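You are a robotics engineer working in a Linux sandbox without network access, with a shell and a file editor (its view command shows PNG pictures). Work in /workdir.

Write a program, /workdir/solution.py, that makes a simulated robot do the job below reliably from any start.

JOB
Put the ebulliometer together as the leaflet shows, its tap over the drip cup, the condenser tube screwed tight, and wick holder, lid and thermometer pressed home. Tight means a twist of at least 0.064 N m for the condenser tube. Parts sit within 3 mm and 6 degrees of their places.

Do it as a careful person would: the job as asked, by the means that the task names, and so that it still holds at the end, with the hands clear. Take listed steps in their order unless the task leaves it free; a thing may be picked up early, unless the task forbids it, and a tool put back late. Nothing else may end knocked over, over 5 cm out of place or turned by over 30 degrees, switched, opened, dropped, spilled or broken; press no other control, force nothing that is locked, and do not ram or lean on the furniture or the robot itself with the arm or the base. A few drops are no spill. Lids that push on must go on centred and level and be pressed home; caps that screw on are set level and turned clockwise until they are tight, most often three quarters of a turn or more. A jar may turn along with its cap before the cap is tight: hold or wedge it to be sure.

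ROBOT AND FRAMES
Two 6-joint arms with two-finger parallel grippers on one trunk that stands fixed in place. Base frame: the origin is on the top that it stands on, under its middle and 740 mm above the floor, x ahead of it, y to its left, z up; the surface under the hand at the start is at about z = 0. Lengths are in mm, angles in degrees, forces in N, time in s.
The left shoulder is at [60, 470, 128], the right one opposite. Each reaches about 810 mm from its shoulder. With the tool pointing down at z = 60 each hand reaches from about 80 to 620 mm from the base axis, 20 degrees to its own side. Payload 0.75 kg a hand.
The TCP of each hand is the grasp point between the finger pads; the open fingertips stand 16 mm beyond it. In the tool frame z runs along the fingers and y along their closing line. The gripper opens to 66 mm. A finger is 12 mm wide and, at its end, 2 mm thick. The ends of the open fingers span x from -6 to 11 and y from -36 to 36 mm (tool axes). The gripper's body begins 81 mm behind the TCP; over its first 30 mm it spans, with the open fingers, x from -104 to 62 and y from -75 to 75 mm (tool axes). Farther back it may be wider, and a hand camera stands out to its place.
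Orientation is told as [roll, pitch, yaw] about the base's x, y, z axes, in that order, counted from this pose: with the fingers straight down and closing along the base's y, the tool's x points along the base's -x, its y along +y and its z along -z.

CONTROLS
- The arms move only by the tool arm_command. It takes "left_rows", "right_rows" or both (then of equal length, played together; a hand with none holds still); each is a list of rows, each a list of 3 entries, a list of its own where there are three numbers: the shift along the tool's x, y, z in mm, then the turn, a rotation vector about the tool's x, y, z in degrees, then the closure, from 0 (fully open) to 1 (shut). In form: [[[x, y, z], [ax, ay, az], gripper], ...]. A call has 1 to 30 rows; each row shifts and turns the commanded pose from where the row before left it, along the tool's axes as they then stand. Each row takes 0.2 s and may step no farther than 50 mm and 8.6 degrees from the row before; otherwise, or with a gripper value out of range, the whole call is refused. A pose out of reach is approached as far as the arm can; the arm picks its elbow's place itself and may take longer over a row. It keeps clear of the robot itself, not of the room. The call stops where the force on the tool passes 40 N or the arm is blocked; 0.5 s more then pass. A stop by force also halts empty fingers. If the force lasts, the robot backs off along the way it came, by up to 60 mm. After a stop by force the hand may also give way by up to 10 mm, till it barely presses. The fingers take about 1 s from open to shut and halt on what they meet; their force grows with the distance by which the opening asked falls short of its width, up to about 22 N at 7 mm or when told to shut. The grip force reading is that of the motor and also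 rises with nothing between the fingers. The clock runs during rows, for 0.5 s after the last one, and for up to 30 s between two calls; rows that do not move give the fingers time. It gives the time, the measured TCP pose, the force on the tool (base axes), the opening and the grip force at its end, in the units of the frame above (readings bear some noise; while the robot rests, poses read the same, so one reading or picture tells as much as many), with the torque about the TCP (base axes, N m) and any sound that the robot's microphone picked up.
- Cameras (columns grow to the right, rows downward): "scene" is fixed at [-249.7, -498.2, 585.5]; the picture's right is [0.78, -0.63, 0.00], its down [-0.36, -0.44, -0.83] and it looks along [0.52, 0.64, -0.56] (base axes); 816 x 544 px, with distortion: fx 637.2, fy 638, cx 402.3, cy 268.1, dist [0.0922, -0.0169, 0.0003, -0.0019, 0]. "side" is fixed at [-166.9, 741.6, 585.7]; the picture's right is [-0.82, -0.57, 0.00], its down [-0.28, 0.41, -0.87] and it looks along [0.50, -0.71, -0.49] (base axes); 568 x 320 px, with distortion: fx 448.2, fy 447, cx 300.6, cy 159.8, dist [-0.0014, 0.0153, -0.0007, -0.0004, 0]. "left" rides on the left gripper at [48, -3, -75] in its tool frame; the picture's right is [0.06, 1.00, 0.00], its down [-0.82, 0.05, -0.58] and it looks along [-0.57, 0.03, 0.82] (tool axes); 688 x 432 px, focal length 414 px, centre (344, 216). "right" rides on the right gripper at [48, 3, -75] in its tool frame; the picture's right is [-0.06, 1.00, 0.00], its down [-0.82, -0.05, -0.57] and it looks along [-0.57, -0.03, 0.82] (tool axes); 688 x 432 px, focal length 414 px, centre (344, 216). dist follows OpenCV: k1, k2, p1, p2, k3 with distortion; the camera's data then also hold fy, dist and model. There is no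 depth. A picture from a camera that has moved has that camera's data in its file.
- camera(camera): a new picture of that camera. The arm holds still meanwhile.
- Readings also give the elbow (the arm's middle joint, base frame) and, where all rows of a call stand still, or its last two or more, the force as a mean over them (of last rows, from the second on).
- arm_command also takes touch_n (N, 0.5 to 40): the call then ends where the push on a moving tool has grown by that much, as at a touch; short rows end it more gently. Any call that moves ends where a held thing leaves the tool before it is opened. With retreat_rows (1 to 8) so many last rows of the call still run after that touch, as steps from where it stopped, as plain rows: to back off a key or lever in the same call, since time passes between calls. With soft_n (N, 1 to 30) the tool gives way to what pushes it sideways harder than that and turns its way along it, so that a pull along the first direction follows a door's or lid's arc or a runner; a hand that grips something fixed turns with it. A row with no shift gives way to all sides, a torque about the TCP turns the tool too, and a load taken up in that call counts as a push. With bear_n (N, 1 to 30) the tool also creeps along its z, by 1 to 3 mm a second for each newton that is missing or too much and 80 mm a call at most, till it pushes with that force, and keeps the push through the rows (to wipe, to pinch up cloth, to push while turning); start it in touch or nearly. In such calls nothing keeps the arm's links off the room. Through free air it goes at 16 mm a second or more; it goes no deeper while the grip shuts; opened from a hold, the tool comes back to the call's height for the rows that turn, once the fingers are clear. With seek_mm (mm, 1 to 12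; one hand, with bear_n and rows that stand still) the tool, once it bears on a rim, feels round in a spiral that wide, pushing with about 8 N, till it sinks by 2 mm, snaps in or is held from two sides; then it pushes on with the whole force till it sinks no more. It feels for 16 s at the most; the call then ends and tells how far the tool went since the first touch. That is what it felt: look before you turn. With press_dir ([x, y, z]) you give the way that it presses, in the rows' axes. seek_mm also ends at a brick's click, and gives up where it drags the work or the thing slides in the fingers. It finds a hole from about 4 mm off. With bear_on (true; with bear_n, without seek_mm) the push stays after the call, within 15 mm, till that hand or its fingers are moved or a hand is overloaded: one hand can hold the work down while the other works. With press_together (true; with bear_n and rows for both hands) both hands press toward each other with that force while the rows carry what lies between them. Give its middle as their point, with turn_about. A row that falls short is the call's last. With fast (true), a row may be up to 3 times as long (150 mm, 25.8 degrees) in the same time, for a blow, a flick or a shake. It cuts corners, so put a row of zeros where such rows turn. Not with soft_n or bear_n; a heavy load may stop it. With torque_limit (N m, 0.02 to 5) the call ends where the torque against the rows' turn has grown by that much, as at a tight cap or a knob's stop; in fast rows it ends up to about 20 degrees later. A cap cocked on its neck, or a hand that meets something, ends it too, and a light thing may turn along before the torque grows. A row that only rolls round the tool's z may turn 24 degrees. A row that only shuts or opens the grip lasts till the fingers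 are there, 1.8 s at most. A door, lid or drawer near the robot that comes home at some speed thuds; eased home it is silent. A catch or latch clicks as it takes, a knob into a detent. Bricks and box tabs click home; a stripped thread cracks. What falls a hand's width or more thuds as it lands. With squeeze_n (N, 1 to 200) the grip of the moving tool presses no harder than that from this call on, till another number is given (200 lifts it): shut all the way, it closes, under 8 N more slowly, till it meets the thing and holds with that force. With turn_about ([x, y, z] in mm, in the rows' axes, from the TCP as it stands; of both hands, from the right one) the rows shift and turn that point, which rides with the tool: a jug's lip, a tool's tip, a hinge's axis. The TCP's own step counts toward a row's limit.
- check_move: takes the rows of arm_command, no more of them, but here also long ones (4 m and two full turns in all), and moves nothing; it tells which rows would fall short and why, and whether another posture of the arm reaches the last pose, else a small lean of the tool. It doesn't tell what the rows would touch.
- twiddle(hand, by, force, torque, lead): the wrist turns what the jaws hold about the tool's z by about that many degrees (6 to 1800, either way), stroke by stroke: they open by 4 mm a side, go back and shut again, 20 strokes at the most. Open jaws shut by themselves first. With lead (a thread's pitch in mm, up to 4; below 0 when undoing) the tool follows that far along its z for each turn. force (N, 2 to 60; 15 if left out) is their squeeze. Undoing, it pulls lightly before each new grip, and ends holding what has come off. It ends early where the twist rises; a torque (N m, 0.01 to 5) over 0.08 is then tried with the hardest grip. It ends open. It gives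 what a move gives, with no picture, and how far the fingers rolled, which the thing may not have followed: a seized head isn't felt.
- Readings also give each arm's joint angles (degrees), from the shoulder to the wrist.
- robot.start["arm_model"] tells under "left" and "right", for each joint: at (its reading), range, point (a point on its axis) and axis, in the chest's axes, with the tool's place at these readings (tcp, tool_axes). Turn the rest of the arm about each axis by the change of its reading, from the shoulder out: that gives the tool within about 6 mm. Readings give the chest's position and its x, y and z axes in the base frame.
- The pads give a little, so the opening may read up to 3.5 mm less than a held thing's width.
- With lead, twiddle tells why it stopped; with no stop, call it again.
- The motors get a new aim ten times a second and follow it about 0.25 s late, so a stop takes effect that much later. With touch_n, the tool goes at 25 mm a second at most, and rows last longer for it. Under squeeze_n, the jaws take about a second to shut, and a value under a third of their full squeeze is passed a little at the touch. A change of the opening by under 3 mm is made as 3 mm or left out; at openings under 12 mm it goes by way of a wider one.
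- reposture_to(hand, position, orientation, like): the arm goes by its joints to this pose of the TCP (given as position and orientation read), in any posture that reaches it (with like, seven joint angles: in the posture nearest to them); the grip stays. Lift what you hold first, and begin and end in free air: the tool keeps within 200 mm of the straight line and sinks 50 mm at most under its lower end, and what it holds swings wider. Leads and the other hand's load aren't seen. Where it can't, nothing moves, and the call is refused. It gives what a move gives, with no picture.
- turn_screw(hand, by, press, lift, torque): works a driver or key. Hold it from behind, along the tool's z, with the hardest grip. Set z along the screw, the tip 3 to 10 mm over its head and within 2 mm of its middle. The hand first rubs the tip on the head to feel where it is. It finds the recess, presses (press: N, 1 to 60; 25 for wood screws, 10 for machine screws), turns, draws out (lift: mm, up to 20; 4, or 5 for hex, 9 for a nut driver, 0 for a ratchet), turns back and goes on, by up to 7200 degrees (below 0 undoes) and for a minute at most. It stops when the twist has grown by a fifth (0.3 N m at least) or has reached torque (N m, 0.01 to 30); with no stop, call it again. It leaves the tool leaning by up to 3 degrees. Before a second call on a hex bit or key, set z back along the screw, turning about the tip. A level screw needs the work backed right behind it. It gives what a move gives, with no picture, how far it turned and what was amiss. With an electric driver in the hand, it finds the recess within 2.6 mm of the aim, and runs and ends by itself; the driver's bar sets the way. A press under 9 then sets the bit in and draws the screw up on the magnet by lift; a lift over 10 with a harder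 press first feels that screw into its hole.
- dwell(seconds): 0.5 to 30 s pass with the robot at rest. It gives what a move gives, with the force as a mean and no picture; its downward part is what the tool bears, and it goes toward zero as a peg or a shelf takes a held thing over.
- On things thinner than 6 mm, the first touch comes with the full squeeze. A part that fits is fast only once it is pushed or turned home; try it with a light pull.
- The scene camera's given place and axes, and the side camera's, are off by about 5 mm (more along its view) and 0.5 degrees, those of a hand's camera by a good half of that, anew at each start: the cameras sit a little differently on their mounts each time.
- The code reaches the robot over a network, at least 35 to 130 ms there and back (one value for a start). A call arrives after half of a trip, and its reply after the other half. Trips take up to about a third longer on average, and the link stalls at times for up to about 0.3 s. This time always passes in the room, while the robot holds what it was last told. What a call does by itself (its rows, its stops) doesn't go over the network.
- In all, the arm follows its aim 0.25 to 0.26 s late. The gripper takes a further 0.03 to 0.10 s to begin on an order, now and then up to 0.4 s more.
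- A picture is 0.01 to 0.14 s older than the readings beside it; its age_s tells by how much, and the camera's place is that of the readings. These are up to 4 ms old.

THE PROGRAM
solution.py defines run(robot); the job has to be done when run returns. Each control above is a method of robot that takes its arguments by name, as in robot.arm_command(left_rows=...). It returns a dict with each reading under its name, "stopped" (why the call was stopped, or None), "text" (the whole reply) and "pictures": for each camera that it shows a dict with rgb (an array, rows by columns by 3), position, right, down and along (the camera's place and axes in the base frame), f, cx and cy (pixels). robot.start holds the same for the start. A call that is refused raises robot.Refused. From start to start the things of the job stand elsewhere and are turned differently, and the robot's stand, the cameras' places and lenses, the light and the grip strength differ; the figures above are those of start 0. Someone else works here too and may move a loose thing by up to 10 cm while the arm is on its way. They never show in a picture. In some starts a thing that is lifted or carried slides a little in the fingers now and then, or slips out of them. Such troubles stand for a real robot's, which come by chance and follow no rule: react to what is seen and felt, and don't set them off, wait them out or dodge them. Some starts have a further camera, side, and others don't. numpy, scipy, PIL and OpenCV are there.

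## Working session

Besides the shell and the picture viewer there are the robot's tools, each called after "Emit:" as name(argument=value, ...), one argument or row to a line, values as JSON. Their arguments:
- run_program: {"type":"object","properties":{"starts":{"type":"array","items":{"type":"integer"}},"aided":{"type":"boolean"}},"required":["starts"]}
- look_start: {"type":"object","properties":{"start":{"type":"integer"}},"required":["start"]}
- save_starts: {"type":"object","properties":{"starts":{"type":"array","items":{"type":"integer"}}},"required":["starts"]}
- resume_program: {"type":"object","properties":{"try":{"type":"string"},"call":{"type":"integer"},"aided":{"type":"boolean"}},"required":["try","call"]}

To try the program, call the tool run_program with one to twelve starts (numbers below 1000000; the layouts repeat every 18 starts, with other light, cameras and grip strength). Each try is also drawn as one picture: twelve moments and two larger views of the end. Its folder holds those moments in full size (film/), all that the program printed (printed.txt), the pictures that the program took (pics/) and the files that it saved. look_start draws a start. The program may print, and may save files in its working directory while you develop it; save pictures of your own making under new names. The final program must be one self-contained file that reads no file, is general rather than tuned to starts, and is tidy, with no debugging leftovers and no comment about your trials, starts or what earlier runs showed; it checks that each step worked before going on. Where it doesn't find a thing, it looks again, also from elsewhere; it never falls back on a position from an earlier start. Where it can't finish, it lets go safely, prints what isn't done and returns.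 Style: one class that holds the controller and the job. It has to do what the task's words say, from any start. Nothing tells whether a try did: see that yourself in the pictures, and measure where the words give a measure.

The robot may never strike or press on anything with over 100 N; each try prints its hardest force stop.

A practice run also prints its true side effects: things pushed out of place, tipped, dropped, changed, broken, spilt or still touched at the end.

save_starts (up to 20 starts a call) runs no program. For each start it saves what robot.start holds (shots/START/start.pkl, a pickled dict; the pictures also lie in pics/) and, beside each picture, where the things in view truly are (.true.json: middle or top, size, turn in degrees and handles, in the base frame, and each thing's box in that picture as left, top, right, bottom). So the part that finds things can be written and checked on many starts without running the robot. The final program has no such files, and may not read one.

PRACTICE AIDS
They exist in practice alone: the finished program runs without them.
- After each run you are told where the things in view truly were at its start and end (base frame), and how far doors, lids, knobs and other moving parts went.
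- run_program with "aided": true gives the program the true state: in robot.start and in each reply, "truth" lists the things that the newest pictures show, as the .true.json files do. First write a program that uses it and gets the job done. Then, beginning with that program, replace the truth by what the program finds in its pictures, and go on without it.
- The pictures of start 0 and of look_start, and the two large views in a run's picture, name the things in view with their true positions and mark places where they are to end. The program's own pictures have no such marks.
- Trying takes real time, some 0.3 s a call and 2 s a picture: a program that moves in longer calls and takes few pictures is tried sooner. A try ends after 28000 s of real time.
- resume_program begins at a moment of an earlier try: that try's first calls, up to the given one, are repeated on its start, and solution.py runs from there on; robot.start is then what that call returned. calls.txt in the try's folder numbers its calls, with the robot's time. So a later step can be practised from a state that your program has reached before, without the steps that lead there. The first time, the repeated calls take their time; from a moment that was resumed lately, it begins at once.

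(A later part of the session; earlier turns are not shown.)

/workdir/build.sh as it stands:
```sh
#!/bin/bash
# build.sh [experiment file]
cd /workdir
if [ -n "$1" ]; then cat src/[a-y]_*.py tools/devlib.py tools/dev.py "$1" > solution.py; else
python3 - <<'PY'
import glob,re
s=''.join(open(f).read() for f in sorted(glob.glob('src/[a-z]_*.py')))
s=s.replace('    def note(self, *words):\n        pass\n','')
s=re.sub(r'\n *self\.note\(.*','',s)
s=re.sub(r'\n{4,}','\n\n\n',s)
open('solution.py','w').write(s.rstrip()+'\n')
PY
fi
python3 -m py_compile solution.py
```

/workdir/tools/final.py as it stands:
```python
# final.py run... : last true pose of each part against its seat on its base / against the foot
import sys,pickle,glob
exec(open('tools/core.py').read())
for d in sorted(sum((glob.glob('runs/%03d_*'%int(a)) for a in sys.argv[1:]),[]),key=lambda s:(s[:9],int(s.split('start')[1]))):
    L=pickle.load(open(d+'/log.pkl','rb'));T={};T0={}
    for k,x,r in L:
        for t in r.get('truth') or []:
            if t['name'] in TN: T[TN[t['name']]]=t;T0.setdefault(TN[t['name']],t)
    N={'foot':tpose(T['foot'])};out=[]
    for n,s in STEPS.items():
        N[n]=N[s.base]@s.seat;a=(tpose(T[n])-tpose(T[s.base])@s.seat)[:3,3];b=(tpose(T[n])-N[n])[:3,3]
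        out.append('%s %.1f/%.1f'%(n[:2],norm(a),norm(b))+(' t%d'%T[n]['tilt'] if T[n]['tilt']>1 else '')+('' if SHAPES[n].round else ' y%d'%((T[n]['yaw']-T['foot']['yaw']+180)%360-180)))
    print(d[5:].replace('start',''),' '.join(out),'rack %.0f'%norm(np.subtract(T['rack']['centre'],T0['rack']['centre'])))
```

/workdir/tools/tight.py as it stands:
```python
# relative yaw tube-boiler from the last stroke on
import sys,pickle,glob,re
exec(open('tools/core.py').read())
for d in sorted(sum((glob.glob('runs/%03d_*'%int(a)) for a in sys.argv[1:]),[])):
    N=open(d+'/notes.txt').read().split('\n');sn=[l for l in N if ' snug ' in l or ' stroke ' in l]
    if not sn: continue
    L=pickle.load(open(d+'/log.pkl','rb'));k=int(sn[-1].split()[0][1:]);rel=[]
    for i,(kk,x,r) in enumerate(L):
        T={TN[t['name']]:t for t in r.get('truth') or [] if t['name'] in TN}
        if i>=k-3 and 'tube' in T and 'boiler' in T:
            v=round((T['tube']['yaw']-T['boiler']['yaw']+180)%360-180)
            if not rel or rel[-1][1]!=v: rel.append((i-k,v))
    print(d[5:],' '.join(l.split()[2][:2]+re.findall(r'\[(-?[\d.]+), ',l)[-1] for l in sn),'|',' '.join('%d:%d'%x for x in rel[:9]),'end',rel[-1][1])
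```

Emit:
run_program(
  starts=[66,78,79,80,81,82,83,84,85,86,87,89],
  aided=true,
)

```text
start 66: the program ran to its end; ended at 963 s after 608 calls; force stops 0; side effects: none; picture: runs/023_start66/film.png
truly, at the start (base frame, mm): ebulliometer foot middle [200.0, -97.0, 13.0], turned 67.0 degrees; spirit lamp middle [416.0, -88.0, 17.0], turned 21.0 degrees; slotted chimney middle [468.0, 84.0, 38.0], turned -94.0 degrees; copper boiler middle [381.0, 231.0, 47.0], turned -132.0 degrees; cooling jacket middle [332.0, 59.0, 31.0], turned -29.0 degrees; drip cup middle [268.0, 110.0, 19.0], turned 2.0 degrees; wick holder middle [280.0, -265.0, 38.0], turned -70.0 degrees; condenser tube middle [302.0, -327.0, 74.0], turned -70.0 degrees; jacket lid middle [462.0, -179.0, 7.0], turned 124.0 degrees; thermometer middle [324.0, -388.0, 105.0], turned -70.0 degrees; thermometer holder middle [302.0, -327.0, 17.0], turned -70.0 degrees; ebulliometer leaflet middle [634.0, -69.0, 133.0], turned -85.0 degrees
truly, at the end (base frame, mm): ebulliometer foot middle [200.0, -97.0, 13.0], turned 67.0 degrees; spirit lamp middle [182.0, -89.0, 32.0], turned -31.0 degrees; slotted chimney middle [182.0, -89.0, 53.0], turned 66.0 degrees; copper boiler middle [198.0, -97.0, 119.0], turned 67.0 degrees; cooling jacket middle [176.0, -102.0, 204.0], turned -24.0 degrees; drip cup middle [239.0, -115.0, 34.0], turned -68.0 degrees; wick holder middle [182.0, -88.0, 53.0], turned 111.0 degrees; condenser tube middle [177.0, -102.0, 199.0], turned 110.0 degrees; jacket lid middle [176.0, -102.0, 234.0], turned -123.0 degrees; thermometer middle [190.0, -73.0, 236.0], turned 98.0 degrees; thermometer holder middle [302.0, -327.0, 17.0], turned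 -70.0 degrees
stale rack
Trying again: the left arm was stopped: stopped in row 2 (left hand): the held thing left the tool; the commanded pose is now the measured one.
The ebulliometer is assembled.

start 78: the program ran to its end; ended at 885 s after 587 calls; force stops 0; side effects: none; picture: runs/023_start78/film.png
truly, at the start (base frame, mm): ebulliometer foot middle [295.0, 37.0, 13.0], turned -137.0 degrees; spirit lamp middle [423.0, 199.0, 17.0], turned 101.0 degrees; slotted chimney middle [246.0, 241.0, 38.0], turned -15.0 degrees; copper boiler middle [255.0, 372.0, 47.0], turned 102.0 degrees; cooling jacket middle [81.0, -23.0, 31.0], turned -88.0 degrees; drip cup middle [136.0, 275.0, 19.0], turned -112.0 degrees; wick holder middle [280.0, -117.0, 38.0], turned -104.0 degrees; condenser tube middle [264.0, -180.0, 74.0], turned -104.0 degrees; jacket lid middle [461.0, -220.0, 7.0], turned 84.0 degrees; thermometer middle [248.0, -243.0, 105.0], turned -104.0 degrees; thermometer holder middle [264.0, -180.0, 17.0], turned -104.0 degrees; ebulliometer leaflet middle [619.0, 125.0, 133.0], turned -82.0 degrees
truly, at the end (base frame, mm): ebulliometer foot middle [295.0, 37.0, 13.0], turned -137.0 degrees; spirit lamp middle [310.0, 23.0, 32.0], turned 29.0 degrees; slotted chimney middle [308.0, 22.0, 53.0], turned -140.0 degrees; copper boiler middle [296.0, 36.0, 119.0], turned -139.0 degrees; cooling jacket middle [316.0, 31.0, 204.0], turned -28.0 degrees; drip cup middle [266.0, 67.0, 34.0], turned -163.0 degrees; wick holder middle [310.0, 23.0, 53.0], turned 46.0 degrees; condenser tube middle [317.0, 31.0, 199.0], turned -49.0 degrees; jacket lid middle [316.0, 31.0, 234.0], turned 33.0 degrees; thermometer middle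 [293.0, 11.0, 236.0], turned -124.0 degrees
Trying again: the jacket does not show where it was.
The ebulliometer is assembled.

start 79: the program ran to its end; ended at 891 s after 589 calls; force stops 0; side effects: none; picture: runs/023_start79/film.png
truly, at the start (base frame, mm): ebulliometer foot middle [291.0, -119.0, 13.0], turned 55.0 degrees; spirit lamp middle [258.0, 271.0, 17.0], turned 46.0 degrees; slotted chimney middle [111.0, 23.0, 38.0], turned 50.0 degrees; copper boiler middle [274.0, 52.0, 47.0], turned 5.0 degrees; cooling jacket middle [97.0, -179.0, 31.0], turned 28.0 degrees; drip cup middle [354.0, 120.0, 19.0], turned -27.0 degrees; wick holder middle [390.0, -298.0, 38.0], turned -86.0 degrees; condenser tube middle [394.0, -363.0, 74.0], turned -86.0 degrees; jacket lid middle [73.0, -106.0, 7.0], turned 126.0 degrees; thermometer middle [399.0, -428.0, 105.0], turned -86.0 degrees; thermometer holder middle [394.0, -363.0, 17.0], turned -86.0 degrees
truly, at the end (base frame, mm): ebulliometer foot middle [291.0, -119.0, 13.0], turned 55.0 degrees; spirit lamp middle [275.0, -109.0, 32.0], turned -86.0 degrees; slotted chimney middle [276.0, -107.0, 53.0], turned 54.0 degrees; copper boiler middle [289.0, -117.0, 119.0], turned 56.0 degrees; cooling jacket middle [268.0, -118.0, 204.0], turned -111.0 degrees; drip cup middle [326.0, -142.0, 34.0], turned 15.0 degrees; wick holder middle [275.0, -109.0, 53.0], turned 99.0 degrees; condenser tube middle [268.0, -119.0, 199.0], turned 86.0 degrees; jacket lid middle [268.0, -118.0, 234.0], turned 0.0 degrees; thermometer middle [285.0, -93.0, 236.0], turned 69.0 degrees; thermometer holder middle [394.0, -364.0, 17.0], turned -85.0 degrees
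stale rack
Trying again: the left arm was stopped: stopped in row 1 (left hand): the held thing left the tool; the commanded pose is now the measured one.
The ebulliometer is assembled.

start 80: the program ran to its end; ended at 836 s after 562 calls; force stops 0; side effects: none; picture: runs/023_start80/film.png
truly, at the start (base frame, mm): ebulliometer foot middle [208.0, -5.0, 13.0], turned -133.0 degrees; spirit lamp middle [394.0, 98.0, 17.0], turned 54.0 degrees; slotted chimney middle [83.0, 255.0, 38.0], turned -33.0 degrees; copper boiler middle [372.0, 250.0, 47.0], turned -84.0 degrees; cooling jacket middle [38.0, -261.0, 31.0], turned 50.0 degrees; drip cup middle [230.0, 344.0, 19.0], turned -46.0 degrees; wick holder middle [357.0, -116.0, 38.0], turned -71.0 degrees; condenser tube middle [379.0, -177.0, 74.0], turned -71.0 degrees; jacket lid middle [261.0, -240.0, 7.0], turned 69.0 degrees; thermometer middle [400.0, -239.0, 105.0], turned -71.0 degrees; thermometer holder middle [379.0, -177.0, 17.0], turned -71.0 degrees; ebulliometer leaflet middle [572.0, 0.0, 133.0], turned -83.0 degrees
truly, at the end (base frame, mm): ebulliometer foot middle [208.0, -5.0, 13.0], turned -133.0 degrees; slotted chimney middle [223.0, -19.0, 53.0], turned -136.0 degrees; copper boiler middle [211.0, -7.0, 119.0], turned -133.0 degrees; cooling jacket middle [232.0, -9.0, 204.0], turned -73.0 degrees; drip cup middle [178.0, 23.0, 34.0], turned -137.0 degrees; wick holder middle [224.0, -17.0, 53.0], turned 62.0 degrees; condenser tube middle [232.0, -9.0, 199.0], turned 62.0 degrees; jacket lid middle [232.0, -9.0, 234.0], turned -175.0 degrees; thermometer middle [210.0, -33.0, 236.0], turned 62.0 degrees
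The ebulliometer is assembled.

start 81: the program ran to its end; ended at 895 s after 584 calls; force stops 0; side effects: none; picture: runs/023_start81/film.png
truly, at the start (base frame, mm): ebulliometer foot middle [203.0, -34.0, 13.0], turned 110.0 degrees; spirit lamp middle [54.0, -184.0, 17.0], turned -1.0 degrees; slotted chimney middle [256.0, 244.0, 38.0], turned -171.0 degrees; copper boiler middle [377.0, 271.0, 47.0], turned 18.0 degrees; cooling jacket middle [214.0, -244.0, 31.0], turned 128.0 degrees; drip cup middle [165.0, 331.0, 19.0], turned 82.0 degrees; wick holder middle [416.0, -60.0, 38.0], turned -108.0 degrees; condenser tube middle [396.0, -122.0, 74.0], turned -108.0 degrees; jacket lid middle [118.0, 105.0, 7.0], turned 73.0 degrees; thermometer middle [376.0, -184.0, 105.0], turned -108.0 degrees; thermometer holder middle [396.0, -122.0, 17.0], turned -108.0 degrees; ebulliometer leaflet middle [572.0, -83.0, 133.0], turned -87.0 degrees
truly, at the end (base frame, mm): ebulliometer foot middle [203.0, -34.0, 13.0], turned 110.0 degrees; spirit lamp middle [184.0, -39.0, 32.0], turned -63.0 degrees; slotted chimney middle [184.0, -40.0, 53.0], turned 110.0 degrees; copper boiler middle [201.0, -33.0, 119.0], turned 109.0 degrees; cooling jacket middle [189.0, -51.0, 204.0], turned -98.0 degrees; drip cup middle [243.0, -20.0, 34.0], turned -86.0 degrees; wick holder middle [184.0, -39.0, 53.0], turned -174.0 degrees; condenser tube middle [189.0, -51.0, 199.0], turned 34.0 degrees; jacket lid middle [189.0, -51.0, 234.0], turned 163.0 degrees; thermometer middle [179.0, -21.0, 236.0], turned -101.0 degrees
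stale jacket
The ebulliometer is assembled.

start 82: the program ran to its end; ended at 922 s after 581 calls; force stops 0; side effects: none; picture: runs/023_start82/film.png
truly, at the start (base frame, mm): ebulliometer foot middle [209.0, -12.0, 13.0], turned -78.0 degrees; spirit lamp middle [139.0, -154.0, 17.0], turned -45.0 degrees; slotted chimney middle [206.0, 252.0, 38.0], turned -92.0 degrees; copper boiler middle [361.0, 270.0, 47.0], turned 107.0 degrees; cooling jacket middle [296.0, -211.0, 31.0], turned -161.0 degrees; drip cup middle [397.0, 169.0, 19.0], turned -96.0 degrees; wick holder middle [405.0, -125.0, 38.0], turned -101.0 degrees; condenser tube middle [393.0, -189.0, 74.0], turned -101.0 degrees; jacket lid middle [346.0, -35.0, 7.0], turned -87.0 degrees; thermometer middle [381.0, -252.0, 105.0], turned -101.0 degrees; thermometer holder middle [393.0, -189.0, 17.0], turned -101.0 degrees; ebulliometer leaflet middle [565.0, 62.0, 133.0], turned -94.0 degrees
truly, at the end (base frame, mm): ebulliometer foot middle [209.0, -12.0, 13.0], turned -78.0 degrees; spirit lamp middle [227.0, -7.0, 32.0], turned -119.0 degrees; slotted chimney middle [230.0, -8.0, 53.0], turned -80.0 degrees; copper boiler middle [212.0, -11.0, 119.0], turned -78.0 degrees; cooling jacket middle [225.0, 4.0, 204.0], turned -57.0 degrees; drip cup middle [169.0, -20.0, 34.0], turned 152.0 degrees; wick holder middle [227.0, -7.0, 53.0], turned 74.0 degrees; condenser tube middle [225.0, 5.0, 199.0], turned 42.0 degrees; jacket lid middle [225.0, 4.0, 234.0], turned -47.0 degrees; thermometer middle [232.0, -26.0, 236.0], turned 42.0 degrees
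stale rack
The ebulliometer is assembled.

start 83: the program ran to its end; ended at 806 s after 547 calls; force stops 0; side effects: none; picture: runs/023_start83/film.png
truly, at the start (base frame, mm): ebulliometer foot middle [345.0, 61.0, 13.0], turned -177.0 degrees; spirit lamp middle [426.0, 327.0, 17.0], turned 154.0 degrees; slotted chimney middle [187.0, 166.0, 38.0], turned -133.0 degrees; copper boiler middle [349.0, 279.0, 47.0], turned -172.0 degrees; cooling jacket middle [199.0, -37.0, 31.0], turned 147.0 degrees; drip cup middle [257.0, 287.0, 19.0], turned -86.0 degrees; wick holder middle [447.0, -102.0, 38.0], turned -108.0 degrees; condenser tube middle [427.0, -164.0, 74.0], turned -108.0 degrees; jacket lid middle [128.0, -145.0, 7.0], turned -25.0 degrees; thermometer middle [407.0, -226.0, 105.0], turned -108.0 degrees; thermometer holder middle [427.0, -164.0, 17.0], turned -108.0 degrees; ebulliometer leaflet middle [626.0, 197.0, 133.0], turned -82.0 degrees
truly, at the end (base frame, mm): ebulliometer foot middle [345.0, 61.0, 13.0], turned -177.0 degrees; spirit lamp middle [347.0, 42.0, 32.0], turned -157.0 degrees; slotted chimney middle [346.0, 41.0, 53.0], turned -177.0 degrees; copper boiler middle [346.0, 58.0, 119.0], turned -178.0 degrees; cooling jacket middle [359.0, 41.0, 204.0], turned 118.0 degrees; drip cup middle [343.0, 101.0, 34.0], turned 132.0 degrees; condenser tube middle [359.0, 42.0, 199.0], turned 3.0 degrees; jacket lid middle [359.0, 41.0, 234.0], turned -122.0 degrees; thermometer middle [327.0, 40.0, 236.0], turned -73.0 degrees
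The ebulliometer is assembled.

start 84: the program ran to its end; ended at 906 s after 598 calls; force stops 0; side effects: none; picture: runs/023_start84/film.png
truly, at the start (base frame, mm): ebulliometer foot middle [200.0, -97.0, 13.0], turned 67.0 degrees; spirit lamp middle [416.0, -88.0, 17.0], turned 21.0 degrees; slotted chimney middle [468.0, 84.0, 38.0], turned -94.0 degrees; copper boiler middle [381.0, 231.0, 47.0], turned -132.0 degrees; cooling jacket middle [332.0, 59.0, 31.0], turned -29.0 degrees; drip cup middle [268.0, 110.0, 19.0], turned 2.0 degrees; wick holder middle [280.0, -265.0, 38.0], turned -70.0 degrees; condenser tube middle [302.0, -327.0, 74.0], turned -70.0 degrees; jacket lid middle [462.0, -179.0, 7.0], turned 124.0 degrees; thermometer middle [324.0, -388.0, 105.0], turned -70.0 degrees; thermometer holder middle [302.0, -327.0, 17.0], turned -70.0 degrees; ebulliometer leaflet middle [634.0, -69.0, 133.0], turned -85.0 degrees
truly, at the end (base frame, mm): ebulliometer foot middle [200.0, -97.0, 13.0], turned 67.0 degrees; spirit lamp middle [183.0, -89.0, 32.0], turned -30.0 degrees; slotted chimney middle [182.0, -88.0, 53.0], turned 64.0 degrees; copper boiler middle [198.0, -95.0, 119.0], turned 66.0 degrees; cooling jacket middle [177.0, -100.0, 204.0], turned -161.0 degrees; drip cup middle [240.0, -115.0, 34.0], turned -58.0 degrees; wick holder middle [183.0, -89.0, 53.0], turned 110.0 degrees; condenser tube middle [177.0, -100.0, 199.0], turned 96.0 degrees; jacket lid middle [177.0, -100.0, 234.0], turned -115.0 degrees; thermometer middle [190.0, -71.0, 236.0], turned 95.0 degrees; thermometer holder middle [302.0, -327.0, 17.0], turned -70.0 degrees
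Trying again: the left arm was stopped: stopped in row 1 (left hand): the held thing left the tool; the commanded pose is now the measured one.
The ebulliometer is assembled.

start 85: the program ran to its end; ended at 906 s after 583 calls; force stops 0; side effects: none; picture: runs/023_start85/film.png
truly, at the start (base frame, mm): ebulliometer foot middle [182.0, -122.0, 13.0], turned 73.0 degrees; spirit lamp middle [163.0, 40.0, 17.0], turned -149.0 degrees; slotted chimney middle [214.0, 261.0, 38.0], turned 157.0 degrees; copper boiler middle [374.0, 17.0, 47.0], turned -165.0 degrees; cooling jacket middle [227.0, -448.0, 31.0], turned 134.0 degrees; drip cup middle [458.0, 177.0, 19.0], turned 153.0 degrees; wick holder middle [384.0, -194.0, 38.0], turned -106.0 degrees; condenser tube middle [366.0, -257.0, 74.0], turned -106.0 degrees; jacket lid middle [288.0, 6.0, 7.0], turned -109.0 degrees; thermometer middle [348.0, -319.0, 105.0], turned -106.0 degrees; thermometer holder middle [366.0, -257.0, 17.0], turned -106.0 degrees; ebulliometer leaflet middle [632.0, -149.0, 133.0], turned -100.0 degrees
truly, at the end (base frame, mm): ebulliometer foot middle [182.0, -122.0, 13.0], turned 73.0 degrees; spirit lamp middle [163.0, -115.0, 32.0], turned -70.0 degrees; slotted chimney middle [163.0, -115.0, 53.0], turned 72.0 degrees; copper boiler middle [179.0, -121.0, 119.0], turned 73.0 degrees; cooling jacket middle [159.0, -127.0, 204.0], turned -7.0 degrees; drip cup middle [223.0, -134.0, 34.0], turned -175.0 degrees; wick holder middle [163.0, -115.0, 53.0], turned 90.0 degrees; condenser tube middle [159.0, -128.0, 199.0], turned 57.0 degrees; jacket lid middle [159.0, -127.0, 234.0], turned -122.0 degrees; thermometer middle [169.0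, -97.0, 236.0], turned -79.0 degrees; thermometer holder middle [365.0, -258.0, 17.0], turned -106.0 degrees
stale rack
The ebulliometer is assembled.

start 86: the program ran to its end; ended at 897 s after 611 calls; force stops 0; side effects: none; picture: runs/023_start86/film.png
truly, at the start (base frame, mm): ebulliometer foot middle [267.0, -84.0, 13.0], turned -179.0 degrees; spirit lamp middle [184.0, 40.0, 17.0], turned -154.0 degrees; slotted chimney middle [107.0, 211.0, 38.0], turned -150.0 degrees; copper boiler middle [332.0, 178.0, 47.0], turned -139.0 degrees; cooling jacket middle [116.0, -231.0, 31.0], turned 41.0 degrees; drip cup middle [441.0, 178.0, 19.0], turned 105.0 degrees; wick holder middle [418.0, -213.0, 38.0], turned -116.0 degrees; condenser tube middle [390.0, -272.0, 74.0], turned -116.0 degrees; jacket lid middle [273.0, -267.0, 7.0], turned 78.0 degrees; thermometer middle [361.0, -330.0, 105.0], turned -116.0 degrees; thermometer holder middle [390.0, -272.0, 17.0], turned -116.0 degrees; ebulliometer leaflet middle [644.0, 12.0, 133.0], turned -85.0 degrees
truly, at the end (base frame, mm): ebulliometer foot middle [267.0, -84.0, 13.0], turned -179.0 degrees; spirit lamp middle [267.0, -103.0, 32.0], turned -112.0 degrees; slotted chimney middle [266.0, -104.0, 53.0], turned 180.0 degrees; copper boiler middle [266.0, -85.0, 119.0], turned -178.0 degrees; cooling jacket middle [280.0, -101.0, 204.0], turned 151.0 degrees; drip cup middle [267.0, -43.0, 34.0], turned 167.0 degrees; wick holder middle [267.0, -103.0, 53.0], turned 63.0 degrees; condenser tube middle [280.0, -102.0, 199.0], turned -58.0 degrees; jacket lid middle [280.0, -101.0, 234.0], turned 149.0 degrees; thermometer middle [248.0, -104.0, 236.0], turned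 32.0 degrees; thermometer holder middle [388.0, -275.0, 17.0], turned -116.0 degrees
stale rack
Trying again: the jacket does not show where it was.
The ebulliometer is assembled.

start 87: the program ran to its end; ended at 914 s after 606 calls; force stops 0; side effects: none; picture: runs/023_start87/film.png
truly, at the start (base frame, mm): ebulliometer foot middle [358.0, -147.0, 13.0], turned 0.0 degrees; spirit lamp middle [157.0, 59.0, 17.0], turned -128.0 degrees; slotted chimney middle [228.0, 247.0, 38.0], turned -159.0 degrees; copper boiler middle [436.0, 9.0, 47.0], turned -153.0 degrees; cooling jacket middle [233.0, -517.0, 31.0], turned 46.0 degrees; drip cup middle [375.0, 132.0, 19.0], turned 62.0 degrees; wick holder middle [451.0, -293.0, 38.0], turned -104.0 degrees; condenser tube middle [435.0, -356.0, 74.0], turned -104.0 degrees; jacket lid middle [166.0, -289.0, 7.0], turned 10.0 degrees; thermometer middle [419.0, -419.0, 105.0], turned -104.0 degrees; thermometer holder middle [435.0, -356.0, 17.0], turned -104.0 degrees
truly, at the end (base frame, mm): ebulliometer foot middle [358.0, -147.0, 13.0], turned 0.0 degrees; spirit lamp middle [360.0, -126.0, 32.0], turned -97.0 degrees; slotted chimney middle [359.0, -126.0, 53.0], turned 1.0 degrees; copper boiler middle [360.0, -144.0, 119.0], turned 0.0 degrees; cooling jacket middle [347.0, -126.0, 204.0], turned -158.0 degrees; drip cup middle [359.0, -190.0, 34.0], turned 15.0 degrees; wick holder middle [360.0, -126.0, 53.0], turned -74.0 degrees; condenser tube middle [347.0, -127.0, 199.0], turned 46.0 degrees; jacket lid middle [347.0, -126.0, 234.0], turned -124.0 degrees; thermometer middle [380.0, -127.0, 236.0], turned 46.0 degrees; thermometer holder middle [433.0,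 -357.0, 17.0], turned -103.0 degrees
stale lid
The ebulliometer is assembled.

start 89: the program ran to its end; ended at 826 s after 580 calls; force stops 0; side effects: none; picture: runs/023_start89/film.png
truly, at the start (base frame, mm): ebulliometer foot middle [345.0, 58.0, 13.0], turned -179.0 degrees; spirit lamp middle [516.0, 288.0, 17.0], turned 105.0 degrees; slotted chimney middle [20.0, 203.0, 38.0], turned 121.0 degrees; copper boiler middle [301.0, 392.0, 47.0], turned 104.0 degrees; cooling jacket middle [108.0, 155.0, 31.0], turned -140.0 degrees; drip cup middle [385.0, 210.0, 19.0], turned 15.0 degrees; wick holder middle [394.0, -73.0, 38.0], turned -101.0 degrees; condenser tube middle [382.0, -137.0, 74.0], turned -101.0 degrees; jacket lid middle [135.0, -144.0, 7.0], turned -117.0 degrees; thermometer middle [370.0, -201.0, 105.0], turned -101.0 degrees; thermometer holder middle [382.0, -137.0, 17.0], turned -101.0 degrees; ebulliometer leaflet middle [569.0, -10.0, 133.0], turned -95.0 degrees
truly, at the end (base frame, mm): ebulliometer foot middle [345.0, 58.0, 13.0], turned -179.0 degrees; spirit lamp middle [345.0, 37.0, 32.0], turned 81.0 degrees; slotted chimney middle [345.0, 38.0, 53.0], turned 177.0 degrees; copper boiler middle [346.0, 57.0, 119.0], turned -180.0 degrees; cooling jacket middle [360.0, 39.0, 204.0], turned -76.0 degrees; drip cup middle [345.0, 99.0, 34.0], turned 45.0 degrees; wick holder middle [345.0, 37.0, 53.0], turned -48.0 degrees; condenser tube middle [359.0, 40.0, 199.0], turned -44.0 degrees; jacket lid middle [360.0, 39.0, 234.0], turned -82.0 degrees; thermometer middle [328.0, 40.0, 236.0], turned -91.0 degrees
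The ebulliometer is assembled.
```

```bash
cd /workdir && python3 tools/final.py 23 | tail -40; python3 tools/tight.py 23 | tail -20; ./build.sh && wc solution.py
```

```text
023_66 la 0.5/0.5 cu 1.7/1.7 wi 1.0/1.3 ch 0.5/0.5 y-1 bo 1.4/1.4 y0 tu 0.6/1.0 ja 1.0/1.0 li 0.3/1.0 th 0.5/1.7 rack 0
023_78 la 1.5/1.5 cu 0.9/0.9 wi 0.0/1.5 ch 0.7/0.7 y-3 bo 1.4/1.7 y-2 tu 0.8/1.2 ja 1.0/2.2 li 0.3/2.2 th 0.5/2.4 rack 4
023_79 la 1.5/1.5 cu 1.3/1.3 wi 0.0/1.5 ch 1.5/1.5 y-1 bo 1.2/0.3 y1 tu 0.9/1.2 ja 1.0/0.9 li 0.3/0.9 th 1.4/1.2 rack 1
023_80 la 2.2/2.2 cu 1.0/1.0 wi 0.0/2.2 ch 0.5/0.5 y-3 bo 0.6/0.8 y0 tu 0.5/0.6 ja 0.3/0.5 li 0.3/0.6 th 0.8/0.6 rack 2
023_81 la 1.9/1.9 cu 0.7/0.7 wi 0.0/1.9 ch 0.9/0.9 y0 bo 1.7/2.4 y-1 tu 0.5/2.1 ja 0.3/2.1 li 0.3/2.1 th 0.6/2.4 rack 0
023_82 la 1.8/1.8 cu 1.3/1.3 wi 0.0/1.8 ch 1.4/1.4 y-2 bo 1.5/0.4 y0 tu 1.0/0.9 ja 1.0/1.2 li 0.3/1.3 th 0.7/0.7 rack 1
023_83 la 1.4/1.4 cu 2.0/2.0 wi 0.0/1.4 ch 0.1/0.1 y0 bo 0.6/0.6 y-1 tu 0.9/0.4 ja 1.0/0.7 li 0.3/0.8 th 0.8/0.3 rack 1
023_84 la 1.5/1.5 cu 2.1/2.1 wi 0.0/1.5 ch 1.3/1.3 y-3 bo 0.5/1.4 y-1 tu 0.4/1.3 ja 0.3/1.3 li 0.3/1.3 th 0.5/1.2 rack 0
023_85 la 1.2/1.2 cu 0.9/0.9 wi 0.0/1.2 ch 1.2/1.2 y-1 bo 1.1/0.2 y0 tu 0.6/0.7 ja 1.0/1.6 li 0.3/1.6 th 1.2/1.2 rack 1
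023_86 la 1.1/1.1 cu 1.3/1.3 wi 0.0/1.1 ch 1.3/1.3 y-1 bo 2.1/2.1 y1 tu 0.7/1.8 ja 1.0/2.8 li 0.3/2.8 th 1.5/0.6 rack 4
023_87 la 2.3/2.3 cu 1.4/1.4 wi 0.0/2.3 ch 1.4/1.4 y1 bo 1.4/2.0 y0 tu 0.4/2.0 ja 1.0/2.2 li 0.3/2.3 th 1.1/3.0 rack 2
023_89 la 1.1/1.1 cu 1.3/1.3 wi 0.0/1.1 ch 0.3/0.3 y-4 bo 2.2/2.1 y-1 tu 0.4/1.9 ja 1.4/1.8 li 0.3/1.8 th 1.1/2.9 rack 4
023_start66 st0.01 st0.09 st0.02 st0.12 sn0.09 sn0.11 sn0.15 sn0.11 sn0.11 sn0.15 sn0.24 | -3:49 -2:47 -1:44 86:43 94:44 149:43 153:44 201:43 end 43
023_start78 st-0.0 st0.02 st0.08 st0.11 st-0.06 sn0.15 sn0.12 sn0.12 sn0.17 sn0.29 | -3:90 -1:91 0:90 3:91 7:90 9:91 12:90 end 90
023_start79 st0.01 st0.05 st0.02 st0.08 st-0.0 sn0.06 sn0.27 | -3:46 -2:30 0:31 1:30 end 30
023_start80 st0.07 st0.04 st0.02 st0.06 st-0.01 sn0.16 sn0.28 | -3:-146 -2:-165 6:-164 7:-165 end -165
023_start81 st-0.01 st0.04 st0.05 st0.06 st-0.0 sn0.17 sn0.29 | -3:-59 -2:-75 -1:-76 0:-75 end -75
023_start82 st0.06 st-0.01 st0.03 st0.09 st-0.07 sn0.2 sn0.36 | -3:142 -2:120 2:119 3:120 end 120
023_start83 st0.04 st0.05 st0.05 st0.08 st-0.01 sn0.27 | -3:-161 -1:-179 0:-180 1:-179 2:-180 3:-179 end -179
023_start84 st0.09 st0.02 st0.02 st0.09 st-0.07 sn0.13 sn0.36 | -3:47 -2:30 -1:29 86:30 89:29 143:30 end 30
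023_start85 st0.06 st0.03 st-0.01 st0.08 st-0.04 sn0.19 sn0.2 sn0.19 sn0.16 sn0.25 | -3:-16 5:-15 7:-16 end -16
023_start86 st0.04 st0.04 st0.03 st0.09 st-0.02 sn0.07 sn0.27 | -3:134 -2:120 1:121 3:120 156:121 194:120 end 120
023_start87 st0.04 st0.02 st0.05 st0.08 st-0.02 sn0.13 sn0.3 | -3:62 -2:47 -1:46 0:47 1:46 3:47 5:46 7:47 64:46 end 46
023_start89 st0.02 st0.03 st0.01 st0.1 sn0.08 sn0.11 sn0.12 sn0.14 sn0.15 sn0.17 sn0.29 | -3:141 -2:138 -1:136 1:135 182:136 end 136
 1713 10581 88982 solution.py
```

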